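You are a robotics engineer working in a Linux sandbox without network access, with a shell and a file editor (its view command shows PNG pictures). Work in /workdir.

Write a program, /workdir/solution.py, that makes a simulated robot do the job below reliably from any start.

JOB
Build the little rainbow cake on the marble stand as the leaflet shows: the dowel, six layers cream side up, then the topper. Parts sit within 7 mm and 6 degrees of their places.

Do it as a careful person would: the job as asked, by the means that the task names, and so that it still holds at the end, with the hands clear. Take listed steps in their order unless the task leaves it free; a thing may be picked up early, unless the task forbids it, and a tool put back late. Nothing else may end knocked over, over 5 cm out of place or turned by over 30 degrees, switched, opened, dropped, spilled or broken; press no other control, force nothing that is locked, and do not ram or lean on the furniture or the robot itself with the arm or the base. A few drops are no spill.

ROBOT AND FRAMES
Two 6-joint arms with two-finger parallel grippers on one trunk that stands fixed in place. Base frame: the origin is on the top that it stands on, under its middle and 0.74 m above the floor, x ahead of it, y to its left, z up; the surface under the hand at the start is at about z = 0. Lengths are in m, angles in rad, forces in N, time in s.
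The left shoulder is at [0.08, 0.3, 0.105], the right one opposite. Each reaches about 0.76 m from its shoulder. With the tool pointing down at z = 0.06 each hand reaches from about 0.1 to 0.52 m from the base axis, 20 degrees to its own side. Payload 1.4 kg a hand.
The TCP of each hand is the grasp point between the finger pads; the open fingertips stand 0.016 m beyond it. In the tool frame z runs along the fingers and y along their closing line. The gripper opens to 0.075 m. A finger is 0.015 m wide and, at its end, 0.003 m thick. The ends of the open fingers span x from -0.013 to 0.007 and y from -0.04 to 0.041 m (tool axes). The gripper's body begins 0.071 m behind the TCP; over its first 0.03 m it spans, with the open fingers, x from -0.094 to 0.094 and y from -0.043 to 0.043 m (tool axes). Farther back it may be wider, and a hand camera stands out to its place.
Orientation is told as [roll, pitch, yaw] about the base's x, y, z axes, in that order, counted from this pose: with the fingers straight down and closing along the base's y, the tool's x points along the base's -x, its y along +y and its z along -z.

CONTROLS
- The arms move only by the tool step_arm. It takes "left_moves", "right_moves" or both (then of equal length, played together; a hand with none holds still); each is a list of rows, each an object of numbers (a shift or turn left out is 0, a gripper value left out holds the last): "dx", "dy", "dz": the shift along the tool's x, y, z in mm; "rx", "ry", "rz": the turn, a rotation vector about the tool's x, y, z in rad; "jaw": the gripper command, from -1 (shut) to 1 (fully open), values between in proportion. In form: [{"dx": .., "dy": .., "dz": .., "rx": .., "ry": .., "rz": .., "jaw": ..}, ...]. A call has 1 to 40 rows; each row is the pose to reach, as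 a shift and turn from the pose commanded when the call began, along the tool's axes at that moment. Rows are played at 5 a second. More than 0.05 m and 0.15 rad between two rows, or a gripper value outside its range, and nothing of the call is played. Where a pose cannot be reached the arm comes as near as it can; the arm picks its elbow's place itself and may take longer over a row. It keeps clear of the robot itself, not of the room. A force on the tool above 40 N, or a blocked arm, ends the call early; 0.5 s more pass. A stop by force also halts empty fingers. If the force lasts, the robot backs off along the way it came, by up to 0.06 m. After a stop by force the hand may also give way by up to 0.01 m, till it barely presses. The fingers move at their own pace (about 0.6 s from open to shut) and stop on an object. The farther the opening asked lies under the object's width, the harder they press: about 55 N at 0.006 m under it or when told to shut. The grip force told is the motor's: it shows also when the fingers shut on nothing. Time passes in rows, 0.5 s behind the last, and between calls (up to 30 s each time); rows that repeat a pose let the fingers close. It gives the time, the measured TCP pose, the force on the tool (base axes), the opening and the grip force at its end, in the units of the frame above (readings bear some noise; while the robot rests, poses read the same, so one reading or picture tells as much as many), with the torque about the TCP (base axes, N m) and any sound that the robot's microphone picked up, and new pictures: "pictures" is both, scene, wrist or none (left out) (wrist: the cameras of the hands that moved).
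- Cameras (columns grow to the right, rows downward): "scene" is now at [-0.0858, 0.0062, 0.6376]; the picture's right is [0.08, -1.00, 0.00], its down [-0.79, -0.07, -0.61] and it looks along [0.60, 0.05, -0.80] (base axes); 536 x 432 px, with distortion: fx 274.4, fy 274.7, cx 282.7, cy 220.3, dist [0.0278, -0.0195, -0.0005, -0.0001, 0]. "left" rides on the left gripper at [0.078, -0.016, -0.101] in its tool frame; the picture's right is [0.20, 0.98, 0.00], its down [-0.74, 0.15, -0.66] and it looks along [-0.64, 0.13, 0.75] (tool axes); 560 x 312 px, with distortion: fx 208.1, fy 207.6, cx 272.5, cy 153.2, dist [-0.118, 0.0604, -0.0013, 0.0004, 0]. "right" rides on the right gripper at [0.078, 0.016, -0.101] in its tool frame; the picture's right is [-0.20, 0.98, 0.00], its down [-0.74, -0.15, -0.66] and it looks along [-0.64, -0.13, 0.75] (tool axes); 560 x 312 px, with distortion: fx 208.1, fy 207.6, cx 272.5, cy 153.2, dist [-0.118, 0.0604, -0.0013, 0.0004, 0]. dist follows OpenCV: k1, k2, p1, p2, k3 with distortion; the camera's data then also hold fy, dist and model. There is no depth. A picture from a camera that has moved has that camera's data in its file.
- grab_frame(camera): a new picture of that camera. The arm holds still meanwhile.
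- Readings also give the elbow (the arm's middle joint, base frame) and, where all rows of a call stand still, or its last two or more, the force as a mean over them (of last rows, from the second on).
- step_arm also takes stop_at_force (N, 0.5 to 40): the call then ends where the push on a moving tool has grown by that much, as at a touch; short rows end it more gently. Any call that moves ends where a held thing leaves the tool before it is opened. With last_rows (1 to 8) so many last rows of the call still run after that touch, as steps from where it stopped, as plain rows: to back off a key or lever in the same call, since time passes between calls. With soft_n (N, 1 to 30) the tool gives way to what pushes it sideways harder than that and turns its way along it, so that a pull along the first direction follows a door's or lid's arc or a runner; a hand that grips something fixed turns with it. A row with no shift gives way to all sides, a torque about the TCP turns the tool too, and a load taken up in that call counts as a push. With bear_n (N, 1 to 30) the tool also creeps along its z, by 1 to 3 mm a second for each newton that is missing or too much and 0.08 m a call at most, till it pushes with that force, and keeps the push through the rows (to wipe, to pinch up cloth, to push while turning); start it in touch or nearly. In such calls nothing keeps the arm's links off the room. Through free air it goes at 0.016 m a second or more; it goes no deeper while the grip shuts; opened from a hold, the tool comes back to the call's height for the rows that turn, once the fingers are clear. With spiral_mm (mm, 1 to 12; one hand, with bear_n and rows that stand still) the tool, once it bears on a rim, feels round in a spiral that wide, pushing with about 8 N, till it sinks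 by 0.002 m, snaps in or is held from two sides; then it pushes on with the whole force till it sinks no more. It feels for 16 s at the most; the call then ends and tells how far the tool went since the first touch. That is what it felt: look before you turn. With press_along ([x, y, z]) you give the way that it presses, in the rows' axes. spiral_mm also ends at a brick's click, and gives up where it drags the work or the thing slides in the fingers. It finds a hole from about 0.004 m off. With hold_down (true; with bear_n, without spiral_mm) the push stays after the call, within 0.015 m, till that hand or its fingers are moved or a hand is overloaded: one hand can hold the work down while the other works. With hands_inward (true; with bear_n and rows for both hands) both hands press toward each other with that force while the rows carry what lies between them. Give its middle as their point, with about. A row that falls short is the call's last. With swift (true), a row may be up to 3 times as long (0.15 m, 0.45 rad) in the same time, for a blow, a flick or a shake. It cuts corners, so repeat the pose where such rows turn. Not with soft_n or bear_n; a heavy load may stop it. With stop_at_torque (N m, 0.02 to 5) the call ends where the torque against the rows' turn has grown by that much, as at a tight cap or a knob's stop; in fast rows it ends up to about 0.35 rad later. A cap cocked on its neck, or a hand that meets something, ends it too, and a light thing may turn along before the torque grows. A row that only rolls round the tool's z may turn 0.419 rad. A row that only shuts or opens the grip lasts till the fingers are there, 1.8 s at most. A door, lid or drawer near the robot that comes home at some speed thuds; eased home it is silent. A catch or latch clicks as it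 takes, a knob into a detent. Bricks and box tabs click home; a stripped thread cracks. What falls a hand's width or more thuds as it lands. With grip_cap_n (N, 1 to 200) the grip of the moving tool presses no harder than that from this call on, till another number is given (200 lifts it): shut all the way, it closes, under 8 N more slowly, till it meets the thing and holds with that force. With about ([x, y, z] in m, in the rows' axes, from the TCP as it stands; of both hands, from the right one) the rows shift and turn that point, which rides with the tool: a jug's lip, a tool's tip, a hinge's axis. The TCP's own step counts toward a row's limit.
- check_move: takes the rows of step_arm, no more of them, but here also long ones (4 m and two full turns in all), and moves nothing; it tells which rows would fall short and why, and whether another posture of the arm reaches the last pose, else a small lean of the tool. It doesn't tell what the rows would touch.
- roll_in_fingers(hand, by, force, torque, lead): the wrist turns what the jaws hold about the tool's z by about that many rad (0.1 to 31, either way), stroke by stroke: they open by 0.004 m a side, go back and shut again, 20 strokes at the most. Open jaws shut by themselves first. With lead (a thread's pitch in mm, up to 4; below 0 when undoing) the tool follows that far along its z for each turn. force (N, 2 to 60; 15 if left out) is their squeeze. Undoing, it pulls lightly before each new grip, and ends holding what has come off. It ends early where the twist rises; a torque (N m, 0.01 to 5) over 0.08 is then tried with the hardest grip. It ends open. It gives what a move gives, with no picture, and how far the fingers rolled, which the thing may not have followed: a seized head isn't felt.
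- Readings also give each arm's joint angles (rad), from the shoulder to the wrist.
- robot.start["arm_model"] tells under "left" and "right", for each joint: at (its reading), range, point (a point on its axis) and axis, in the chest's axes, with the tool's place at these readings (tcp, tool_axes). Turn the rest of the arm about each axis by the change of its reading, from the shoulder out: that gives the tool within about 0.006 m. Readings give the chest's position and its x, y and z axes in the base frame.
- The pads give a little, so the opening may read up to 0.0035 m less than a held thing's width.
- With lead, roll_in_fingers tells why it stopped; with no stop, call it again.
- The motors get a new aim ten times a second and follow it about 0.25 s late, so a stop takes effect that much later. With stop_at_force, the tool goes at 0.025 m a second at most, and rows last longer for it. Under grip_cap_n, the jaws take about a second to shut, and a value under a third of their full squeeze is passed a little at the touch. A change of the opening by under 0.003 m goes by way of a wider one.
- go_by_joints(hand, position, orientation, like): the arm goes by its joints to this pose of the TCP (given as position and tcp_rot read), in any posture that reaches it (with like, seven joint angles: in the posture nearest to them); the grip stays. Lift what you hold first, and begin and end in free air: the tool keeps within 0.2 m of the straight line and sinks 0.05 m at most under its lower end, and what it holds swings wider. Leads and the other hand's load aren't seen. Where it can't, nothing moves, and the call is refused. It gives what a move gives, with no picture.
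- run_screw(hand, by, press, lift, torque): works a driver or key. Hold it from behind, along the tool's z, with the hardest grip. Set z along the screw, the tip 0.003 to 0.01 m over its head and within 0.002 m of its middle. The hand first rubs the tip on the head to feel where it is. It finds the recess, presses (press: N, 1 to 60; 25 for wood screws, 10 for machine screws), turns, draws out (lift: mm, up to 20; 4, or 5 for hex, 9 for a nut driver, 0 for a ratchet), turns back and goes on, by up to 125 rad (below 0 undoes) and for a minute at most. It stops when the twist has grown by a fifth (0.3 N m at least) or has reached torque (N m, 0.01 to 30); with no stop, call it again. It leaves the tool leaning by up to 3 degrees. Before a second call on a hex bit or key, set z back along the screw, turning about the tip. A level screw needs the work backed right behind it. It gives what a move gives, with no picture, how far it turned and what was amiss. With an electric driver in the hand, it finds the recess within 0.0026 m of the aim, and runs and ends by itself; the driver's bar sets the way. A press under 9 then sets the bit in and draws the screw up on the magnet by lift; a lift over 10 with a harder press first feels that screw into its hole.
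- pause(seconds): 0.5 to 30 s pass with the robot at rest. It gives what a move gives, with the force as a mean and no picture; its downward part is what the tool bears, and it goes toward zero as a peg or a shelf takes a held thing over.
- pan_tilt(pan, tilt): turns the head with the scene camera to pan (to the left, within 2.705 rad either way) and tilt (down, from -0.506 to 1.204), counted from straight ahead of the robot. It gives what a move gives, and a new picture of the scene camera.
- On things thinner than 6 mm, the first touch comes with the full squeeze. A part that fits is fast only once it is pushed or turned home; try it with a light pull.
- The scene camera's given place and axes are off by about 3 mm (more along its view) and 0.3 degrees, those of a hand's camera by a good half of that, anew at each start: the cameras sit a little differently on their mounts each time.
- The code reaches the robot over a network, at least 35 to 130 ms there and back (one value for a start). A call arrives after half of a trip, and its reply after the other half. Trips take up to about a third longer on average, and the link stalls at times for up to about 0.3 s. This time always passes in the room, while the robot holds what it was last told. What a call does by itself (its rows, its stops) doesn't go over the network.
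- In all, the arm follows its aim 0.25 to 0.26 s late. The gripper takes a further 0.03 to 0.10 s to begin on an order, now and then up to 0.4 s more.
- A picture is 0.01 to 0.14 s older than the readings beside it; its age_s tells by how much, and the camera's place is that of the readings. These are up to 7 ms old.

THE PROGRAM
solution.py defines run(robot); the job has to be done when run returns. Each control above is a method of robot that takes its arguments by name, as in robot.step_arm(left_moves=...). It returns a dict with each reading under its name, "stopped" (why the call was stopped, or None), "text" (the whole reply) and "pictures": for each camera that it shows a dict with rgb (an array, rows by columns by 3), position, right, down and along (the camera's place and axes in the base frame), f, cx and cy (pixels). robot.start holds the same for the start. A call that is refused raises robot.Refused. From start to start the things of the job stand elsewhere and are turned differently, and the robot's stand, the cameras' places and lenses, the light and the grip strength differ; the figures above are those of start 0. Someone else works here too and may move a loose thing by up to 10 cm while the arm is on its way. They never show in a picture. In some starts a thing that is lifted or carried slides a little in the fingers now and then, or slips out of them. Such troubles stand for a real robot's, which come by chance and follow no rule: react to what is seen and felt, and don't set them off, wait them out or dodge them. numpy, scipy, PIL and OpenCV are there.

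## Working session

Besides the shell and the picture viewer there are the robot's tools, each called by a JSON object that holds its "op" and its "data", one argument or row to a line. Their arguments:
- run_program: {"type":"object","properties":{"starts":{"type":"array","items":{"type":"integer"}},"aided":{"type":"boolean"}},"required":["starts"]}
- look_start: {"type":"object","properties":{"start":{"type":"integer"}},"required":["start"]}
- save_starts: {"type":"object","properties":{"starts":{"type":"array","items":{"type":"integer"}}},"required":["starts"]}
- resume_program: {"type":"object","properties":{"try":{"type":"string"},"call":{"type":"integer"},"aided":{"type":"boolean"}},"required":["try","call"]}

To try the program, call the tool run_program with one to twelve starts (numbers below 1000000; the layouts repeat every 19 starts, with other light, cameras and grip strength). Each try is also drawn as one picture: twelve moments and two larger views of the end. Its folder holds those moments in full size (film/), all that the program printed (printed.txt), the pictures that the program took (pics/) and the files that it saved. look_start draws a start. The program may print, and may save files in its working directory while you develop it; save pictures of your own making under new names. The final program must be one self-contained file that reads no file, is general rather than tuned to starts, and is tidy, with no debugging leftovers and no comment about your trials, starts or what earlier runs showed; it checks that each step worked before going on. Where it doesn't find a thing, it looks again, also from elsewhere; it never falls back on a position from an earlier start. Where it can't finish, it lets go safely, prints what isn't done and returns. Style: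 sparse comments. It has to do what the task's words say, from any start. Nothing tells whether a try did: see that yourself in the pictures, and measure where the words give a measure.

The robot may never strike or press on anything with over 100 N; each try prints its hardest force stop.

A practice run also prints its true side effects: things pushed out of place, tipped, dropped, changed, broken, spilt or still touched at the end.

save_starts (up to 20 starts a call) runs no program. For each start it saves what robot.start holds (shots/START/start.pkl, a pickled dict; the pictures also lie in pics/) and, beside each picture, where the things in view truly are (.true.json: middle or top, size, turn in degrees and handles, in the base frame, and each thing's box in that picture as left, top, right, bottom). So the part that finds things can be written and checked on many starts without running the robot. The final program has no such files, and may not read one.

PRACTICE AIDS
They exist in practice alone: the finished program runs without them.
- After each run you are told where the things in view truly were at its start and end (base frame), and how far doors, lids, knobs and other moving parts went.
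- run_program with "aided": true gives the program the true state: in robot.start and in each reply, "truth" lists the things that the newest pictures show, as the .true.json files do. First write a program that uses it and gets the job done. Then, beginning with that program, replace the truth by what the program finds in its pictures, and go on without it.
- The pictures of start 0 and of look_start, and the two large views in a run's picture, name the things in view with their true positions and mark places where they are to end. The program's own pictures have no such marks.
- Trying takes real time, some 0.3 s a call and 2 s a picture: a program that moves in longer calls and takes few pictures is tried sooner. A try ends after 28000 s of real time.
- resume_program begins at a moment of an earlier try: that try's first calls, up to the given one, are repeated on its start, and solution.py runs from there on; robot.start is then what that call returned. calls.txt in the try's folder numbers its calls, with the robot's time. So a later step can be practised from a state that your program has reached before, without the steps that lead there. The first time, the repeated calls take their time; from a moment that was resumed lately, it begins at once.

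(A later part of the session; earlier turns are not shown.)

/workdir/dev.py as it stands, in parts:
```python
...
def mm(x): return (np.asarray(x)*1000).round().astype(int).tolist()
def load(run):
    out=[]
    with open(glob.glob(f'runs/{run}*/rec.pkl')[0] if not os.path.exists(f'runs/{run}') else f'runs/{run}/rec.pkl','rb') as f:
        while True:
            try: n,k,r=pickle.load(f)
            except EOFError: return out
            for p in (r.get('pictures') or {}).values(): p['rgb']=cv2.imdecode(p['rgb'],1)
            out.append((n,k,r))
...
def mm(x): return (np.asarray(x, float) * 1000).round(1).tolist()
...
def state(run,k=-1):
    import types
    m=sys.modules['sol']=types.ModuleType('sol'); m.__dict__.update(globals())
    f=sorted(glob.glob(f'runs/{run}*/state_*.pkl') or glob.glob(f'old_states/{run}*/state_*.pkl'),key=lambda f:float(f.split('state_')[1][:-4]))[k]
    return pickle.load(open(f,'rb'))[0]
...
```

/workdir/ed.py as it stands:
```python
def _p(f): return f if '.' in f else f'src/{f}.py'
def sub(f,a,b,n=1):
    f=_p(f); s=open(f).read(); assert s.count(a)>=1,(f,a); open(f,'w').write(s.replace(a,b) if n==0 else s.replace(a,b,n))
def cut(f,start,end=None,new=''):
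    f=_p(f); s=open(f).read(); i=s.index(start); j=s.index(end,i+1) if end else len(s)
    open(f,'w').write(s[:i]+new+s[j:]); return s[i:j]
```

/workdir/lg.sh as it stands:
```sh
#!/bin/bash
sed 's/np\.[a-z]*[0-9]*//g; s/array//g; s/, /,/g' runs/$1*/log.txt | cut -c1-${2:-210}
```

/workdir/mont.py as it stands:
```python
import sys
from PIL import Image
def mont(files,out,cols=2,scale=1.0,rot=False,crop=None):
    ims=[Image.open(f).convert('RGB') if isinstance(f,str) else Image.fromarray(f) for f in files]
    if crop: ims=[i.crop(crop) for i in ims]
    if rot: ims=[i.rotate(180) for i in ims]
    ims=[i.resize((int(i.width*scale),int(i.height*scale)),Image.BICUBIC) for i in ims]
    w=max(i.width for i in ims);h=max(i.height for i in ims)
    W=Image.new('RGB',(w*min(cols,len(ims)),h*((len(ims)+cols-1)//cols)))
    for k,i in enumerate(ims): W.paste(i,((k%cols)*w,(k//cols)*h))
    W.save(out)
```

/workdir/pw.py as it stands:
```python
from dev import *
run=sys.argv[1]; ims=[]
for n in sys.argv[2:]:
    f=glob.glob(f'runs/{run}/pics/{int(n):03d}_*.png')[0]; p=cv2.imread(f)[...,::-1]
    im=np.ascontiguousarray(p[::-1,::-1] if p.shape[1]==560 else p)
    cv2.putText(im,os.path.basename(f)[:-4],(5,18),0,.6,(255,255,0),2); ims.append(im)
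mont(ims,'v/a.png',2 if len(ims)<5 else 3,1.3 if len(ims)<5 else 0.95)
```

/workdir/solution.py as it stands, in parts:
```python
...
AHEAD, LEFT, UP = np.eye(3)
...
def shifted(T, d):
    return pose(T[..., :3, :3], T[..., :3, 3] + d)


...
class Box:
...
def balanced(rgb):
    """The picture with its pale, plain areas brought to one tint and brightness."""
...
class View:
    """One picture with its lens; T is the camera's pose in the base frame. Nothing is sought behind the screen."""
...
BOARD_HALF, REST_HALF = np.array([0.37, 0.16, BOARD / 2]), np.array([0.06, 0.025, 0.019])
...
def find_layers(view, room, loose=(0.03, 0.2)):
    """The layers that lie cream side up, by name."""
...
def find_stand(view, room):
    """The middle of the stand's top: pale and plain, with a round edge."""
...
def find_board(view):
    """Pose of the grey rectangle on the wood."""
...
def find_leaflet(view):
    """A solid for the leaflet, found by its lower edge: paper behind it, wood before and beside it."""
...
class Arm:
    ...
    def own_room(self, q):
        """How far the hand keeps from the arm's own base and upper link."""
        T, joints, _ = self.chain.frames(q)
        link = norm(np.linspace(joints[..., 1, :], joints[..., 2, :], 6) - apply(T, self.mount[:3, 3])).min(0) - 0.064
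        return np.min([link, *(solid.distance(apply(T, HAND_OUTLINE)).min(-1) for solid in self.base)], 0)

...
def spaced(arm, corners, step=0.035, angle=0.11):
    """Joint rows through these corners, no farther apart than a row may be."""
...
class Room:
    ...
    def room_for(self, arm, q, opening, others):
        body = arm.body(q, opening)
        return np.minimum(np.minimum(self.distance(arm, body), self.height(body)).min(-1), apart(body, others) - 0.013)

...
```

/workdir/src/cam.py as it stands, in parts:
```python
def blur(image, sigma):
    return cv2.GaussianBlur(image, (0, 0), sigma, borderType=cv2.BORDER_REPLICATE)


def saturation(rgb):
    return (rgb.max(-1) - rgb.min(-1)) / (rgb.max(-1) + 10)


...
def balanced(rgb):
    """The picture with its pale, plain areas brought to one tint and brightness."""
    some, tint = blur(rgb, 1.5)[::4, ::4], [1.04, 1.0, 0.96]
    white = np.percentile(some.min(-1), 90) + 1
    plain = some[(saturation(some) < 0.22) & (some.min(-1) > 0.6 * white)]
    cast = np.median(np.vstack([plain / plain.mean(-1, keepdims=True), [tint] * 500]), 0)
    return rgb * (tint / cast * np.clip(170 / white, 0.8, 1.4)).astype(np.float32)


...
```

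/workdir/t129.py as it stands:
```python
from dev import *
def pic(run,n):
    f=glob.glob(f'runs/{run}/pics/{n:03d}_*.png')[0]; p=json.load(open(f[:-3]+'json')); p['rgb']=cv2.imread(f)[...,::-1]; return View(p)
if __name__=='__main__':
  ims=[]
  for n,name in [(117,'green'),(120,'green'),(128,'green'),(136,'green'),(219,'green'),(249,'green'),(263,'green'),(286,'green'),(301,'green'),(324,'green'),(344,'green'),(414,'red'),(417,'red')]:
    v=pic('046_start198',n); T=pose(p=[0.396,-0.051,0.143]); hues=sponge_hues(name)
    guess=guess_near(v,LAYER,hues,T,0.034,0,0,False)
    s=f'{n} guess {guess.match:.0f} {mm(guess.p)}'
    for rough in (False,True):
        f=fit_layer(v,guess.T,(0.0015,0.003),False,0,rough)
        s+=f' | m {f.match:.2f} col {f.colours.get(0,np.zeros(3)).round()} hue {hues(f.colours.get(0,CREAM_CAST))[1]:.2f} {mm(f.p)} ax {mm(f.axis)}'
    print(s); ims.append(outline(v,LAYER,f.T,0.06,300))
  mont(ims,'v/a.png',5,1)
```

```bash
cd /workdir && python3 - <<'E'
from ed import *
sub('cam','''    white = np.percentile(some.min(-1), 90) + 1
    plain = some[(saturation(some) < 0.22) & (some.min(-1) > 0.6 * white)]
''','''    white = np.percentile(some.min(-1), 90)
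    pale = some[some.min(-1) > 0.6 * white]
    plain = pale[saturation(pale) < np.clip(np.percentile(saturation(pale), 20) + 0.04, 0.22, 0.38)]
''')
sub('cam','some, tint = blur(rgb, 1.5)[::4, ::4], [1.04','some, tint = blur(rgb, 1.5)[::4, ::4] + 1, [1.04')
E
python3 t129.py | cut -c1-110; sed -n 50,70p runs/046_start199/calls.txt | tr '\n' '|'; ls runs/046_start199/pics/*.png | xargs -n1 basename | sed 's/.png//' | head -60 | tr '\n' ' '; echo; sed -n 1,200p src/arm.py; cat src/room.py
```

```text
117 guess 169 [390.7, -48.2, 143.0] | m 0.85 col [57. 98. 46.] hue 1.00 [390.4, -50.9, 141.7] ax [-23.8, 13.6,
120 guess 149 [392.2, -53.9, 119.4] | m 0.84 col [54. 94. 43.] hue 1.00 [392.7, -53.4, 121.0] ax [-12.8, 3.6, 
128 guess 157 [392.4, -53.5, 121.4] | m 0.85 col [53. 94. 43.] hue 1.00 [392.0, -53.9, 122.7] ax [-16.0, 3.5, 
136 guess 158 [392.0, -54.1, 117.4] | m 0.80 col [52. 92. 41.] hue 1.00 [391.7, -53.4, 119.2] ax [-17.6, -1.5,
219 guess 158 [388.7, -47.7, 139.1] | m 0.83 col [ 57. 100.  47.] hue 1.00 [389.7, -48.2, 138.7] ax [-25.0, 9.
249 guess 148 [388.6, -47.8, 139.1] | m 0.84 col [56. 99. 46.] hue 1.00 [390.7, -48.3, 139.0] ax [-35.7, 18.6,
263 guess 161 [386.9, -46.8, 139.1] | m 0.85 col [59. 99. 46.] hue 1.00 [388.8, -47.1, 137.6] ax [-32.8, 15.4,
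286 guess 166 [387.7, -45.4, 146.9] | m 0.88 col [57. 98. 46.] hue 1.00 [388.4, -49.2, 146.6] ax [-30.4, 18.0,
301 guess 146 [388.8, -47.5, 141.0] | m 0.82 col [56. 95. 44.] hue 1.00 [389.3, -47.8, 139.8] ax [-39.4, 8.5, 
324 guess 175 [389.2, -46.8, 145.0] | m 0.86 col [60. 99. 47.] hue 1.00 [389.1, -47.1, 143.9] ax [-32.9, 16.8,
344 guess 157 [392.3, -53.5, 123.4] | m 0.84 col [57. 93. 43.] hue 1.00 [392.6, -52.1, 123.3] ax [-26.2, 0.0, 
414 guess 185 [393.3, -45.5, 146.8] | m 0.82 col [124.  43.  33.] hue 1.00 [392.2, -48.6, 148.0] ax [-20.3, 27
417 guess 174 [393.3, -45.5, 146.8] | m 0.84 col [122.  44.  34.] hue 1.00 [395.3, -44.8, 144.6] ax [-20.8, 22
50 97.0 s grab_frame|51 97.3 s grab_frame|52 99.8 s step_arm|53 99.9 s grab_frame|54 100.1 s grab_frame|55 105.2 s step_arm|56 106.3 s step_arm|57 108.3 s step_arm|58 108.4 s grab_frame|59 113.2 s step_arm|60 117.6 s step_arm|61 118.4 s go_by_joints|62 124.4 s step_arm|63 125.2 s go_by_joints|64 126.2 s pan_tilt|65 133.4 s step_arm|66 133.4 s grab_frame|67 143.2 s step_arm|68 143.2 s grab_frame|69 145.2 s step_arm|70 147.1 s step_arm|000_left 000_right 000_scene 002_left 003_right 006_scene 009_left 010_right 012_left 013_right 016_left 017_right 020_right 023_right 029_right 030_left 033_right 034_left 037_right 038_left 040_right 041_left 046_left 049_left 052_left 058_left 059_right 063_left 064_right 066_left 067_right 072_right 080_scene 083_right 086_right 095_right 098_right 105_right 106_left 108_right 109_left 112_right 113_left 115_right 116_left 121_left 123_left 126_left 133_left 134_right 136_left 137_right 139_left 140_right 143_left 144_right 148_right 150_right 153_right 159_right 


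# One finger's outline in the tool's axes, y counted from its pad.
TIP_BACK, TIP_PAD, TIP_OUT = (-0.0065, 0, 0.016), (0.0063, 0, 0.016), (0.0063, 0.0027, 0.016)
WAIST, SHOULDER, BACK = (0.0068, 0.0071, -0.0114), (0.0069, 0.0232, -0.05), (-0.0463, 0, -0.04)
ROOT_PAD, ROOT_OUT, ROOT_BACK = (0.007, 0, -0.071), (0.007, 0.025, -0.071), (-0.068, 0, -0.071)
WIDE, NARROW, PALM = 0.075, 0.004, -0.066
# The command's lead at which each joint breaks free; the signs keep the tool's own swing small.
STICTION = np.array([0.012, 0.024, -0.027, 0.026, 0.022, 0.016])
WEIGHTS = np.array([0, 0, 11, 7, 2.5, 4, 8])
LEVERS = (np.triu(np.tile(WEIGHTS, (7, 1))) - np.diag(np.cumsum(WEIGHTS[::-1])[::-1]))[:6]
ERROR_MEAN = np.r_[np.zeros(18), [-0.004, -0.001, -0.001, -0.004, -0.004, -0.005], np.zeros(6)]
ERROR_SPREAD = np.repeat([0.05, 0.05, 0.02, 0.02, 0.008, 0.008, 0.002, 0.002, 0.001, 0.004], 3)


def on_finger(points, opening, side):
    return (np.array(points) + [0, opening / 2, 0]) * [1, side, 1]


def hand_points():
    """Points on the shut hand's surface in the tool's axes, and how each moves as it opens."""
    edges = [(TIP_BACK, ROOT_BACK), (TIP_PAD, ROOT_PAD), (TIP_OUT, WAIST), (WAIST, SHOULDER), (SHOULDER, ROOT_OUT),
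             ((-0.0065, 0.0027, 0.016), (-0.075, 0.022, -0.071)), (ROOT_OUT, (-0.075, 0.022, -0.071))]
    finger = np.vstack([np.linspace(a, b, 1 + int(norm(np.subtract(a, b)) / 0.016), False) for a, b in edges])
    body = grid(np.linspace(-0.094, 0.007, 5), np.linspace(-0.045, 0.045, 4), (-0.07, -0.1)).T
    wrist = np.vstack([ring(0.04, z, 8) - [0.044, 0, 0] for z in (-0.13, -0.165, -0.2)])
    camera = np.vstack([grid((0.07, 0.097), (-0.03, 0, 0.03), (-0.09, -0.125)).T, grid((0.03, 0.05), [0], [-0.105]).T])
    points = np.vstack([finger, finger * [1, -1, 1], body, wrist, camera])
    return points, along(LEFT, np.repeat([0.5, -0.5, 0], [len(finger), len(finger), len(points) - 2 * len(finger)]))


HAND, HAND_OPENS = hand_points()
HAND_CORNERS = np.vstack([grid([0.097], (-0.03, 0.03), (-0.09, -0.125)).T, grid((-0.094, 0.007), (-0.045, 0.045), [-0.07]).T])
HAND_OUTLINE = np.vstack([HAND_CORNERS, (0.097, 0, -0.09), *(on_finger([TIP_OUT, SHOULDER, BACK], WIDE, side) for side in (1, -1))])


class Arm:
    """One arm. Joint angles are as read; tool() and solve() add the errors that the pictures have shown."""

    def __init__(self, side, start, picture):
        chest = pose(np.array(start["chest axes"]).T, start["chest position"])
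        self.side, self.chain = side, Chain(start["arm_model"][side], chest)
        self.errors, self.aim, self.load, self.whim = ERROR_MEAN.copy(), None, np.zeros((0, 3)), 0.0
        foot = pose(p=self.chain.foot * [1, 1, 0])
        self.base = [Box(foot, [0.047, 0.11, 0.06]), Cylinder(shifted(foot, 0.008 * AHEAD), 0.058, 0.11)]
        self.shoulder = Cylinder(shifted(foot, 0.008 * AHEAD), 0.053, 0.16)
        self.read(start)
        self.lens = View(picture)
        self.told_mount = self.mount = inv(self.chain.fk(self.q)) @ self.lens.told
        self.droop = np.array([0.002, 0.002, 0.006, 0, 0, 0.001])

    def read(self, reply):
        axes = Rotation.from_euler("xyz", reply[self.side + "_tcp_rot"]).as_matrix() @ TOOL_DOWN
        self.q = self.chain.ik(pose(axes, reply[self.side + "_position"]))
        self.opening = reply[self.side + "_opening"]
        self.lag = np.zeros(6) if self.aim is None else np.clip((self.aim - self.q) / np.abs(0.6 * STICTION), -1, 1)

    def terms(self, q, lag=0.0):
        """How zero offset, gain, sag and backlash add to the joint angles."""
        T, points, axes = self.chain.frames(q)
        masses = np.concatenate([points, apply(T, [-0.035, 0, -0.09])[..., None, :]], -2)
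        torque = (np.cross(UP, LEVERS @ masses) * axes).sum(-1)
        return np.stack(np.broadcast_arrays(1.0, q - self.chain.at, torque, lag), -2)

    def slack(self, terms):
        return (terms * self.errors[:24].reshape(4, 6)).sum(-2)

    def twist(self):
        return pose(rot(self.errors[27:]), self.errors[24:27])

    def tool(self, q=None):
        q, lag = (self.q, self.lag) if q is None else (q, 0.0)
        return self.chain.fk(q + self.slack(self.terms(q, lag))) @ self.twist()

    def solve(self, T, margin=0.07):
        """Joint angles for a pose or a stack of them; NaN where they are out of reach."""
        q = true = self.chain.ik(T @ inv(self.twist()))
        for _ in range(3):
            q = true - self.slack(self.terms(q))
        return np.where(self.leeway(q).min(-1, keepdims=True) > margin, q, np.nan)

    def own_room(self, q):
        """How far the hand keeps from the arm's own base and upper link."""
        T, joints, _ = self.chain.frames(q)
        link = norm(np.linspace(joints[..., 1, :], joints[..., 2, :], 6) - apply(T, self.mount[:3, 3])).min(0) - 0.064
        return np.min([link, *(solid.distance(apply(T, HAND_OUTLINE)).min(-1) for solid in self.base)], 0)

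    def leeway(self, q):
        joints = np.minimum(q - np.maximum(self.chain.low, [-1.6, -1.3, 0.3, -2, 0.25, -3]),
                            np.minimum(self.chain.high, [2.0, 2, 2.8, 2, 2.9, 3]) - q)
        return np.concatenate([joints, self.own_room(q)[..., None] / 0.085], -1)

    def strain(self, q):
        """How awkward a posture is; whim turns the wrist's favourite one."""
        tight = np.maximum(1 - self.leeway(q) / [0.3, 0.3, 0.6, 0.3, 0.3, 0.3, 0.3], 0)
        strain = tight ** 2 @ [1, 1, 1, 1, 1, 1, 3] + 0.6 * (q[..., 4] - np.pi / 2 - self.whim) ** 2 + 0.2 * (q[..., 5] - 2 * self.whim) ** 2
        return np.where(np.isnan(strain), np.inf, strain)

    def body(self, q, opening=None):
        """Points on the hand, the links and the load, in the base frame."""
        T, joints = self.tool(q), self.chain.frames(q)[1]
        spine = np.concatenate([np.linspace(joints[..., i, :], joints[..., i + 1, :], 5, axis=-2) for i in (1, 2)], -2)
        links = (spine[..., None, :] + 0.04 * np.vstack([np.eye(3), -np.eye(3)])).reshape(q.shape[:-1] + (60, 3))
        hand = HAND + np.multiply.outer(self.opening if opening is None else opening, HAND_OPENS)
        return np.concatenate([apply(T, hand), links, apply(T, self.load)], -2)

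    def own_mask(self, opening):
        mask = np.zeros((self.lens.h, self.lens.w), np.uint8)
        pieces = [[TIP_BACK, TIP_PAD, TIP_OUT, WAIST, ROOT_PAD, ROOT_BACK], [WAIST, SHOULDER, ROOT_OUT, ROOT_PAD, BACK]]
        pieces = [on_finger(p, opening, side) for p in pieces for side in (1, -1)]
        for piece in pieces + [grid((0.007, -0.07), (-0.05, 0.05), (PALM, -0.1)).T]:
            corners = self.lens.pixels(apply(inv(self.mount), piece)).round().astype(np.int32)
            cv2.fillConvexPoly(mask, cv2.convexHull(corners), 1)
        return cv2.dilate(mask, np.ones((5, 5))) > 0

    def view(self, picture):
        view = View(picture)
        self.q = self.chain.ik(view.told @ inv(self.told_mount))
        view.arm, view.q, view.lag, view.opening = self, self.q, self.lag, self.opening
        view.T = self.tool() @ self.mount
        view.robot |= self.own_mask(self.opening)
        return view

    def find_mount(self, views):
        """Shift the camera on its mount till the fingers' edges lie where the pictures show them."""
        edges = [(BACK, TIP_BACK, 6), (TIP_PAD, TIP_OUT, 2), (TIP_OUT, WAIST, 3), (WAIST, SHOULDER, 5)]
        points, ahead = [], []
        for side in (1, -1):
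            for a, b, n in edges:
                a, b = on_finger([a, b], views[0].opening, side)
                points.extend(np.linspace(a, b, n + 2)[1:-1])
                ahead.extend([unit(b - a) * side * 1e-4] * n)

        def drawn(shift, offset=0):
            return self.lens.pixels(apply(inv(shifted(self.told_mount, shift * 1e-3)), np.add(points, offset)))

        shift = np.zeros(3)
        for reach in (9, 4):
            uv = drawn(shift)
            normal = unit(drawn(shift, ahead) - uv)[:, ::-1] * [1, -1]
            steps = np.arange(-reach, reach, 0.25)
            u, v = np.moveaxis(uv[:, None] + steps[:, None] * normal[:, None], -1, 0).astype(np.float32)
            profile = np.mean([cv2.remap(view.rgb.max(-1), u, v, cv2.INTER_LINEAR) for view in views], 0)
            seen = uv + steps[ndimage.gaussian_filter1d(profile, 3, order=1).argmax(1), None] * normal
            shift = least_squares(lambda s: np.r_[((drawn(s) - seen) * normal).sum(1) / 0.4, s / 1.5], shift,
                                  loss="soft_l1").x
        self.mount = shifted(self.told_mount, shift * 1e-3)


class Calibration:
    """Fits both arms' errors and the places of landmarks to all that the hand cameras have seen."""

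    def __init__(self, arms):
        self.arms, self.sightings = arms, []
        self.mean, self.spread = np.tile(ERROR_MEAN, 2), np.tile(ERROR_SPREAD, 2)
        self.x = self.mean.copy()

    def landmark(self, p, spread):
        self.mean, self.spread, self.x = np.r_[self.mean, p], np.r_[self.spread, spread], np.r_[self.x, p]
        return slice(len(self.x) - 3, len(self.x))

    def add(self, view, marks):
        """marks: (landmark, place as the view shows it, whether its size told its distance)."""
        if marks:
            marks = [(mark, apply(inv(view.T), p), ranged) for mark, p, ranged in marks]
            self.sightings.append((view.arm, view.q, view.arm.terms(view.q, view.lag), marks))

    def solve(self, tolerances=(20, 8, 4, 4)):
        for tolerance in tolerances:
            H = np.diag(self.spread ** -2)
            g = H @ (self.mean - self.x)
            for arm, q, terms, marks in self.sightings:
                T, joints = arm.chain.jacobian(q + arm.slack(terms))
                camera, first = T @ arm.twist() @ arm.mount, 30 * self.arms.index(arm)
                effects = np.c_[np.tile(joints, 4) * terms.ravel(), np.kron(np.eye(2), T[:3, :3])]
                J, miss, play = np.zeros((3 * len(marks), len(self.x))), [], []
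                for rows, (mark, local, ranged) in zip(np.split(J, len(marks)), marks):
                    far, ray = norm(local), unit(camera[:3, :3] @ local)
                    depth = np.outer(ray, ray)
                    W = (np.eye(3) - depth) / (0.002 * far) + ranged * depth / (0.025 * far ** 2 + 0.005 * far)
                    p = apply(camera, local if ranged else unit(local) * norm(self.x[mark] - camera[:3, 3]))
                    W /= np.sqrt(1 + (norm(W @ (self.x[mark] - p)) / tolerance) ** 2)
                    moved = W @ np.c_[np.eye(3), np.cross(p - T[:3, 3], np.eye(3))]
                    rows[:, first:first + 30], rows[:, mark] = moved @ effects, -W
                    miss.extend(W @ (self.x[mark] - p))
                    play.extend(moved @ joints * 0.0015)
                weighted = J.T @ np.linalg.inv(np.eye(len(J)) + np.dot(play, np.transpose(play)))
                H, g = H + weighted @ J, g + weighted @ miss
            self.x = self.x + np.linalg.solve(H, g)
            self.arms[0].errors, self.arms[1].errors = self.x[:30], self.x[30:60]


class Trouble(Exception):
    """A step did not work."""


# A picture or a pose that the numerics cannot handle counts as a failed step too.
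FAULTS = (Trouble, ValueError, IndexError, cv2.error)




def apart(points, others):
    return np.minimum(cKDTree(others.reshape(-1, 3)).query(points, distance_upper_bound=0.1)[0].min(-1), 0.1)


class Room:
    """The board, the stand and the other solids on the table, by name."""

    def __init__(self, rig):
        self.rig, self.board, self.stand = rig, None, None
        self.things = {"trunk": Cylinder(np.eye(4), 0.035, 0.7), "trunk foot": Cylinder(np.eye(4), 0.058, 0.08)}

    def height(self, points):
        return np.minimum(points[..., 2], self.board.distance(points))

    def distance(self, arm, points, skip=()):
        other = self.rig.other(arm)
        solids = [solid for name, solid in self.things.items() if name not in skip] + [*other.base, other.shoulder]
        return np.min([solid.distance(points) for solid in solids], 0)

    def off_board(self, p):
        return outside(np.abs(apply(self.board.back, p))[..., :2] - BOARD_HALF[:2])

    def landing(self, view, p, height):
        """Where the line of sight to p is that high over the stand, the board or the table."""
        uv = view.project(p)
        p = view.at_height(uv, STAND_TOP + height)
        if self.stand is not None and norm((p - self.stand)[:2]) < STAND_R:
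            return p
        outward = self.off_board(view.at_height(uv, BOARD + height))
        return view.at_height(uv, height + BOARD * np.clip(1 - outward / 0.035, 0, 1))

    def rested(self, view, shape, found):
        """The same fit, moved along the line of sight till the thing rests on what is under it."""
        middle = apply(found.T, shape.middle)
        height = middle[2] - apply(found.T, shape.hull)[:, 2].min()
        return Fit(shifted(found.T, self.landing(view, middle, height) - middle), found.match)

    def room_for(self, arm, q, opening, others):
        body = arm.body(q, opening)
        return np.minimum(np.minimum(self.distance(arm, body), self.height(body)).min(-1), apart(body, others) - 0.013)

    def raised(self, arm, q, z, inward):
        T = arm.tool(q)
        out, side, _ = turn(UP, arm.chain.bearing(T[:3, 3])).T
        p = T[:3, 3] + max(z - T[2, 3], 0) * UP - inward * out
        found = arm.solve(pose(turn(-side, np.arange(0, 1.0, 0.12)) @ T[:3, :3], p), 0.03)
        return found[reached(found)][0] if reached(found).any() else q

    def route(self, arm, goal, opening, wanted=0.028):
        """The shortest way to the goal that keeps clear, and by how much it fails to."""
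        ends, other = np.array([arm.aim, goal]), self.rig.other(arm)
        others = other.body(other.q)
        places, rooms = arm.tool(ends)[:, :3, 3], self.room_for(arm, ends, opening, others)
        detours = [[self.raised(arm, q, z, inward) for inward in (0, 0.06, 0.13)] for z in (0, 0.09, 0.13, 0.17, 0.21, 0.26)
                   for q in ends]
        ways = [[arm.aim, a, b, goal] for leaving, coming in zip(detours[::2], detours[1::2]) for a in leaving for b in coming]
        lengths = norm(np.diff(arm.chain.fk(np.array(ways))[..., :3, 3], axis=1)).sum(1)
        best = None, np.inf
        for i in np.argsort(lengths):
            rows = spaced(arm, ways[i], 0.015, 0.1)
            gone = norm(arm.tool(rows)[:, None, :3, 3] - places)
            need = np.minimum(wanted, (rooms - 0.004 + 0.22 * gone).min(1))
            lack = max((need - self.room_for(arm, rows, opening, others)).max(), -3 * arm.own_room(rows).min())
            if lack < best[1]:
                best = spaced(arm, ways[i]), lack
            if lack <= 0:
                break
        return best

    def viewpoint(self, arm, target, points, busy, beside, slope):
        """Joint angles at which this hand's camera sees the points round a target from the side, clear of the busy arm."""
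        around, far, rise, pan, dip = grid(np.linspace(-0.8, 0.8, 9), (0.19, 0.215, 0.24, 0.28), slope + np.array([-0.12, 0, 0.12]),
                                           np.linspace(-0.5, 0.5, 5), (0.05, 0.18, 0.3))
        heading = arm.chain.bearing(target) + around
        rays = turn(UP, heading) @ turn(LEFT, rise) @ AHEAD
        R = tool_axes(heading + pan, 0.85 - rise + dip)
        tools = pose(R, target - along(rays, far) - R @ arm.mount[:3, 3])
        q = arm.solve(tools)
        uv = arm.lens.pixels(apply(inv(tools @ arm.mount), target + points))
        free = ndimage.distance_transform_edt(np.pad(~arm.own_mask(NARROW)[1:-1, 1:-1], 1))
        shown = ndimage.map_coordinates(free, [uv[..., 1], uv[..., 0]], order=0).min(-1)
        costs = arm.strain(q) + 15 * far + 4 * (across(rays) @ across(beside)) ** 4 + 25 * (rise - slope) ** 2
        i = np.flatnonzero(reached(q) & (shown > 14))
        room = self.room_for(arm, q[i], NARROW, busy)
        if not (room > 0.008).any():
            return None
        j = np.argmin(costs[i] + (np.maximum(0.04 - room, 0) / 0.01) ** 2)
        log('viewpoint', arm.side, len(i), [float(x[i[j]].round(2)) for x in (around, far, rise, pan, dip)], 'room', mm(room[j]), 'cos', (across(rays[i[j]]) @ across(beside)).round(2))
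        return q[i[j]]
```

```bash
cd /workdir && grep -H "robot's body\|was blocked" runs/*/printed.txt runs/*/log.txt | cut -c1-230 | head -20; for d in runs/*; do s=${d##*start}; s=${s%%_*}; if [ $((s%19)) -eq 9 ] && [ -f $d/log.txt ]; then echo $d; ./lg.sh ${d#runs/} 170| grep "choose blue\|way " | head -4; fi; done 2>/dev/null; sed -n 200,310p src/arm.py; python3 pw.py 046_start199 72 83 86 80
```

```text
runs/046_start199/printed.txt:blue: stopped in row 19 (right hand): the arm was blocked (arm near the robot's body); the commanded pose is now the measured one
runs/021_start20/log.txt:[77 151s] NOTE step_arm None ["left hand out of reach, approached as far as the arm can: row 8 (row 8: the arm would meet the robot's body; short by 0.008 m and 0.017 rad)"]
runs/021_start20/log.txt:[82 164s] NOTE step_arm None ["left hand out of reach, approached as far as the arm can: row 5 (row 5: the arm would meet the robot's body; short by 0.022 m and 0.052 rad)"]
runs/021_start20/log.txt:[86 173s] NOTE step_arm None ["left hand out of reach, approached as far as the arm can: row 5 (row 5: the arm would meet the robot's body; short by 0.024 m and 0.052 rad)"]
runs/021_start20/log.txt:[90 182s] NOTE step_arm None ["left hand out of reach, approached as far as the arm can: row 5 (row 5: the arm would meet the robot's body; short by 0.021 m and 0.052 rad)"]
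runs/021_start20/log.txt:[94 190s] NOTE step_arm None ["left hand out of reach, approached as far as the arm can: row 5 (row 5: the arm would meet the robot's body; short by 0.025 m and 0.07 rad)"]
runs/021_start22/log.txt:[137 282s] NOTE step_arm None ["left hand out of reach, approached as far as the arm can: row 3 (row 3: the arm would meet the robot's body; short by 0.007 m and 0.052 rad)"]
runs/021_start38/log.txt:[38 75s] NOTE step_arm None ["left hand out of reach, approached as far as the arm can: row 5 (row 5: the arm would meet the robot's body; short by 0.012 m and 0.052 rad)"]
runs/021_start38/log.txt:[43 90s] NOTE step_arm None ["left hand out of reach, approached as far as the arm can: row 9 (row 9: the arm would meet the robot's body; short by 0.014 m and 0.052 rad)"]
runs/021_start38/log.txt:[47 100s] NOTE step_arm None ["left hand out of reach, approached as far as the arm can: row 9 (row 9: the arm would meet the robot's body; short by 0.012 m and 0.052 rad)"]
runs/021_start38/log.txt:[51 110s] NOTE step_arm None ["left hand out of reach, approached as far as the arm can: row 9 (row 9: the arm would meet the robot's body; short by 0.014 m and 0.052 rad)"]
runs/021_start38/log.txt:[55 120s] NOTE step_arm None ["left hand out of reach, approached as far as the arm can: row 9 (row 9: the arm would meet the robot's body; short by 0.015 m and 0.07 rad)"]
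runs/025_start28/log.txt:[71 149s] NOTE step_arm None ["left hand out of reach, approached as far as the arm can: row 13 (row 13: the arm would meet the robot's body; short by 0.011 m and 0.035 rad)"]
runs/025_start33/log.txt:[102 206s] NOTE step_arm None ["left hand out of reach, approached as far as the arm can: row 1 (row 1: the arm would meet the robot's body; short by 0.004 m and 0.035 rad)"]
runs/025_start33/log.txt:[110 230s] NOTE step_arm None ["left hand out of reach, approached as far as the arm can: row 1 (row 1: the arm would meet the robot's body; short by 0.011 m and 0.035 rad)"]
runs/025_start33/log.txt:[126 283s] NOTE step_arm None ["left hand out of reach, approached as far as the arm can: row 5 (row 5: the arm would meet the robot's body; short by 0.006 m and 0.017 rad)"]
runs/025_start28
[63 124s] choose blue left 0.12 lean 0.79 width [75.0,56.0] q [0.1324 0.4384 1.764  0.4307 1.552  0.0356]
[68 135s] choose blue left 0.95 lean 0.68 width [75.0,56.0] q [ 1.4002  0.6415  1.4413  0.4424  1.5651 -0.2707]
[70 144s] choose blue left 0.24 lean 0.68 width [75.0,56.0] q [ 1.4257  0.6105  1.548   0.2972  1.7044 -0.0637]
[75 153s] way left 35 lack 2.7
runs/028_start28
[58 115s] choose blue right 2.97 lean -0.47 width [75.0,56.0] q [ 0.43   -0.0687  2.399   1.0567  1.5422  0.2656]
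[60 120s] choose blue right 2.14 lean -0.47 width [75.0,56.0] q [ 0.5227 -0.0269  2.372   1.0817  1.5726  0.2795]
[70 146s] choose blue right 0.7 lean 0.37 width [75.0,56.0] q [ 0.4636 -0.3755  2.503   0.742   1.3328 -0.8584]
[72 151s] choose blue right -0.01 lean 0.37 width [75.0,56.0] q [ 0.4719 -0.3788  2.5167  0.7164  1.3505 -0.7834]
runs/030_start47
[69 142s] choose blue right 3.0 lean -0.47 width [75.0,56.0] q [ 0.464  -0.0386  2.3678  1.0704  1.5629  0.3215]
[71 147s] choose blue left 2.93 lean 0.79 width [75.0,56.0] q [ 1.2717  0.9262  0.9192  1.0789  1.0286 -1.2665]
[74 158s] choose blue left 2.91 lean 0.79 width [75.0,56.0] q [ 1.2564  0.9933  0.7713  1.2161  0.9818 -1.308 ]
[87 190s] choose blue right 3.18 lean -0.47 width [75.0,56.0] q [ 0.3003 -0.1523  2.4535  1.0493  1.434   0.3737]
runs/035_start123
[58 110s] choose blue right 3.21 lean -0.47 width [75.0,56.0] q [ 0.3082 -0.1446  2.4496  1.0282  1.4677  0.379 ]
[60 115s] choose blue right 2.37 lean -0.47 width [75.0,56.0] q [ 0.2925 -0.0901  2.4353  1.0556  1.4546  0.3773]
[68 138s] choose blue right 0.65 lean 0.37 width [75.0,56.0] q [ 0.5429 -0.3383  2.4918  0.6969  1.3557 -0.7599]
[71 147s] choose blue right -0.07 lean 0.37 width [75.0,56.0] q [ 0.5595 -0.3562  2.5054  0.6728  1.3852 -0.6475]
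runs/038_start161
[58 113s] choose blue right 3.04 lean -0.47 width [75.0,56.0] q [ 0.2976 -0.0882  2.426   1.043   1.463   0.3595]
[60 118s] choose blue right 2.33 lean -0.47 width [75.0,56.0] q [ 0.3756 -0.0944  2.4268  1.0571  1.5059  0.3758]
[68 140s] choose blue right 0.62 lean 0.37 width [75.0,56.0] q [ 0.5506 -0.3204  2.4718  0.6985  1.361  -0.751 ]
[71 150s] choose blue right -0.08 lean 0.37 width [75.0,56.0] q [ 0.5613 -0.3371  2.4907  0.6782  1.3763 -0.6874]
runs/041_start180
[82 168s] choose blue right 3.0 lean -0.47 width [75.0,56.0] q [ 0.4497 -0.0351  2.3816  1.0685  1.5251  0.2934]
[84 173s] choose blue right 2.24 lean -0.47 width [75.0,56.0] q [ 0.3629 -0.0817  2.4191  1.0591  1.4847  0.3541]
[88 186s] way right 32 lack 1.1
[104 227s] choose blue left 13.31 lean -2.98 width [75.0,56.0] q [1.0997 0.2367 1.941  0.912  1.5944 0.4353]

class Rig:
    """Plays joint paths through step_arm and keeps track of what was commanded."""

    def __init__(self, robot):
        self.robot, self.screen = robot, None
        at_rest = {**robot.start, **robot.pause(seconds=1.0)}
        self.arms = [Arm(side, at_rest, self.picture(side)) for side in ("left", "right")]

    def other(self, arm):
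        return self.arms[1 - self.arms.index(arm)]

    def call(self, control, **arguments):
        try:
            reply = getattr(self.robot, control)(**arguments)
        except self.robot.Refused as refusal:
            raise Trouble(f"refused: {refusal}") from refusal
        for arm in self.arms:
            arm.read(reply)
        return reply

    def anchor(self, arm, q):
        """Command an absolute pose, so that the rows that follow have a known origin."""
        arm.aim = np.clip(q, arm.chain.low + 0.01, arm.chain.high - 0.01)
        T = arm.chain.fk(arm.aim)
        angles = Rotation.from_matrix(T[:3, :3] @ TOOL_DOWN).as_euler("xyz")
        self.call("go_by_joints", hand=arm.side, position=T[:3, 3].tolist(), orientation=angles.tolist(),
                  like=np.insert(arm.aim, 2, 0).tolist())

    def play(self, paths, opening=None):
        """Follow a path for each arm; the fingers go to the opening over the last rows."""
        if any(np.isnan(path).any() for path in paths.values()):
            raise Trouble("a move is out of reach")
        count = max(len(path) for path in paths.values())
        for first in range(0, count, 40):
            moves, before, numbers = {}, [arm.aim for arm in paths], range(first, min(first + 40, count))
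            for arm, path in paths.items():
                path = np.take(path, numbers, 0, mode="clip")
                steps, arm.aim = inv(arm.chain.fk(arm.aim)) @ arm.chain.fk(path), path[-1]
                rows = np.c_[steps[:, :3, 3] * 1000, rotvec(steps[:, :3, :3])].tolist()
                for number, row in zip(numbers, rows):
                    row += [] if opening is None or number < count - 4 else [float(2 * opening / WIDE - 1)]
                moves[arm.side + "_moves"] = [dict(zip(("dx", "dy", "dz", "rx", "ry", "rz", "jaw"), row)) for row in rows]
            try:
                reply = self.call("step_arm", **moves)
            except Trouble:
                for arm, aim in zip(paths, before):
                    arm.aim = aim
                raise
            if reply["stopped"] or "out of reach" in reply["text"]:
                for arm in self.arms:
                    arm.aim = arm.q
                raise Trouble(reply["stopped"] or "a move fell short")

    def move(self, arm, *paths, opening=None):
        self.play({arm: np.vstack(paths)}, opening)

    def settle(self, arm, *paths):
        """Follow the paths, then let a dying swing leave the joints at their end despite friction."""
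        rows = np.vstack(paths)
        aim = rows[-1] - arm.droop
        self.move(arm, rows[:-1] - arm.droop, shaken([aim] * 18, 1.25, 0.45), aim)
        arm.droop += 0.4 * np.clip(np.nan_to_num(arm.solve(arm.tool(), -1) - rows[-1]), -0.006, 0.006)

    def glide(self, arm, goal, step=0.008):
        """Go straight toward the goal, as far as the arm reaches."""
        rows = line(arm, arm.tool(), goal, step)
        rows = rows[np.logical_and.accumulate(reached(rows))]
        if len(rows):
            self.move(arm, spaced(arm, [arm.aim, rows[0]])[:-1], shaken(rows))

    def grip(self, arm, opening):
        self.move(arm, [arm.aim] * 2, opening=opening)

    def picture(self, camera):
        return self.robot.grab_frame(camera=camera)["pictures"][camera]

    def look(self, arm):
        view = arm.view(self.picture(arm.side))
        view.screen = self.screen
        return view

    def overlook(self, pan):
        return View(self.call("pan_tilt", pan=pan, tilt=0.95)["pictures"]["scene"])


def spaced(arm, corners, step=0.035, angle=0.11):
    """Joint rows through these corners, no farther apart than a row may be."""
    rows = []
    for a, b in zip(corners, corners[1:]):
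        poses = arm.chain.fk(np.linspace(a, b, 9))
        moves = inv(poses[:-1]) @ poses[1:]
        most = max(norm(moves[:, :3, 3]).max() / step, norm(rotvec(moves[:, :3, :3])).max() / angle)
        rows.extend(np.linspace(a, b, int(np.ceil(8 * most - 0.02)) + 1)[1:])
    return np.array(rows[:-1] + [corners[-1]])


def line(arm, start, goal, step=0.008):
    """Joint rows that carry the tool straight from one pose to another."""
    shift, twist = goal[:3, 3] - start[:3, 3], rotvec(goal[:3, :3] @ start[:3, :3].T)
    parts = np.linspace(0, 1, 2 + int(max(norm(shift) / step, norm(twist) / 0.03)))[1:]
    return arm.solve(pose(turn(twist, parts) @ start[:3, :3], start[:3, 3] + along(shift, parts)), 0.03)


def shaken(rows, first=1.0, last=1.0):
    """The same rows with a swing laid over them that keeps the joints from sticking."""
    sides = (-1) ** (np.arange(len(rows)) // 2)
    return np.vstack([rows + along(STICTION, np.linspace(first, last, len(rows)) * sides), rows[-1]])
```

View /workdir/v/a.png

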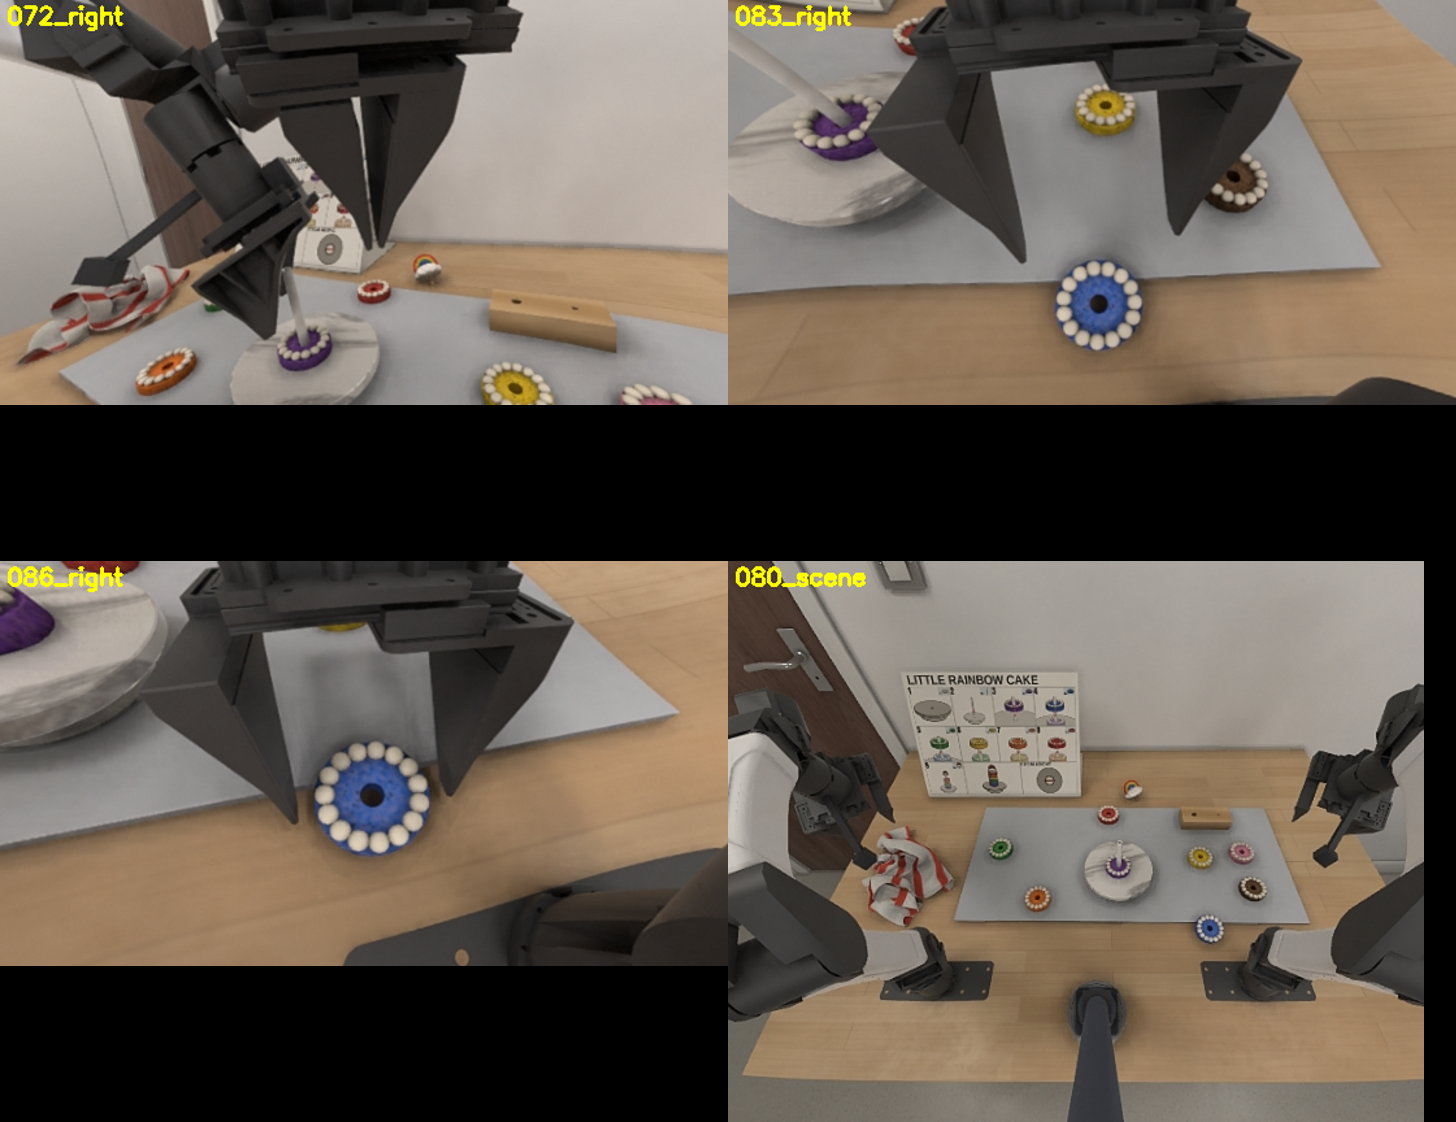

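```bash
cd /workdir && python3 - <<'E'
from ed import *
sub('room','''            lack = max((need - self.room_for(arm, rows, opening, others)).max(), -3 * arm.own_room(rows).min())
            if lack < best[1]:
                best = spaced(arm, ways[i]), lack
''','''            own = arm.own_room(rows).min()
            lack = max((need - self.room_for(arm, rows, opening, others)).max(), -3 * own)
            if lack < best[1]:
                best = rows if own < 0.02 else spaced(arm, ways[i]), lack
''')
sub('room','''"""The shortest way to the goal that keeps clear, and by how much it fails to."""''','''"""The shortest way to the goal that keeps clear, slow if it nears the arm's own base, and by how much it fails to."""''')
E
cat > t132.py <<'E'
from dev import *
b=state('042_start188',0); room=b.room
for d in sorted(glob.glob('runs/046_*'))[:8]:
    f=sorted(glob.glob(d+'/pics/*_scene.png'))[1]; p=json.load(open(f[:-3]+'json')); raw=cv2.imread(f)[...,::-1].astype(np.float32)
    s=d[5:]
    for gain in (None,[1.12,0.99,0.88],[0.88,1,1.12]):
        p['rgb']=raw if gain is None else np.clip(balanced(raw)*gain,0,255).round()
        v=View(p); board,leaf=find_board(v),find_leaflet(v)
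        room.board=Box(shifted(board.T,-0.05*UP),BOARD_HALF+0.05*UP); v.screen=leaf; st=find_stand(v,room); room.stand=st and st.p
        s+=f' | board {board.match:.2f} leaf {bool(leaf)} stand {st and mm(st.p[:2])} layers {len(find_layers(v,room,([0.01,0.01,0.0005],0.2)))}'
    print(s)
print(balanced(np.zeros((312,560,3),np.float32)).max())
E
timeout 500 python3 t132.py; python3 final.py; diff solution.py solution_046.py
```

```text
046_start191 | board 0.50 leaf True stand [342.5, 70.0] layers 8 | board 0.52 leaf True stand [342.5, 70.0] layers 8 | board 0.44 leaf True stand [342.5, 70.0] layers 8
046_start192 | board 0.48 leaf True stand [340.0, 27.5] layers 8 | board 0.48 leaf True stand [340.0, 27.5] layers 8 | board 0.42 leaf True stand [340.0, 27.5] layers 8
046_start193 | board 0.64 leaf True stand [192.5, -7.5] layers 8 | board 0.65 leaf True stand [192.5, -7.5] layers 8 | board 0.57 leaf True stand [192.5, -7.5] layers 8
046_start194 | board 0.44 leaf True stand [367.5, -37.5] layers 8 | board 0.45 leaf True stand [367.5, -37.5] layers 8 | board 0.41 leaf True stand [367.5, -37.5] layers 8
046_start195 | board 0.65 leaf True stand [322.5, -37.5] layers 8 | board 0.66 leaf True stand [322.5, -37.5] layers 8 | board 0.56 leaf True stand [322.5, -37.5] layers 8
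046_start196 | board 0.47 leaf True stand [262.5, 95.0] layers 8 | board 0.48 leaf True stand [262.5, 95.0] layers 8 | board 0.42 leaf True stand [262.5, 95.0] layers 8
046_start197 | board 0.67 leaf True stand [337.5, 55.0] layers 8 | board 0.69 leaf True stand [337.5, 55.0] layers 8 | board 0.60 leaf True stand [337.5, 55.0] layers 8
046_start198 | board 0.74 leaf True stand [390.0, -52.5] layers 8 | board 0.74 leaf True stand [390.0, -52.5] layers 8 | board 0.66 leaf True stand [390.0, -52.5] layers 8
0.0
used once: ['__lt__', 'run']
2174 lines; longest 141
206,209c206,208
<     some, tint = blur(rgb, 1.5)[::4, ::4] + 1, [1.04, 1.0, 0.96]
<     white = np.percentile(some.min(-1), 90)
<     pale = some[some.min(-1) > 0.6 * white]
<     plain = pale[saturation(pale) < np.clip(np.percentile(saturation(pale), 20) + 0.04, 0.22, 0.38)]
---
>     some, tint = blur(rgb, 1.5)[::4, ::4], [1.04, 1.0, 0.96]
>     white = np.percentile(some.min(-1), 90) + 1
>     plain = some[(saturation(some) < 0.22) & (some.min(-1) > 0.6 * white)]
1307c1306
<         """The shortest way to the goal that keeps clear, slow if it nears the arm's own base, and by how much it fails to."""
---
>         """The shortest way to the goal that keeps clear, and by how much it fails to."""
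1320,1321c1319
<             own = arm.own_room(rows).min()
<             lack = max((need - self.room_for(arm, rows, opening, others)).max(), -3 * own)
---
>             lack = max((need - self.room_for(arm, rows, opening, others)).max(), -3 * arm.own_room(rows).min())
1323c1321
<                 best = rows if own < 0.02 else spaced(arm, ways[i]), lack
---
>                 best = spaced(arm, ways[i]), lack
```

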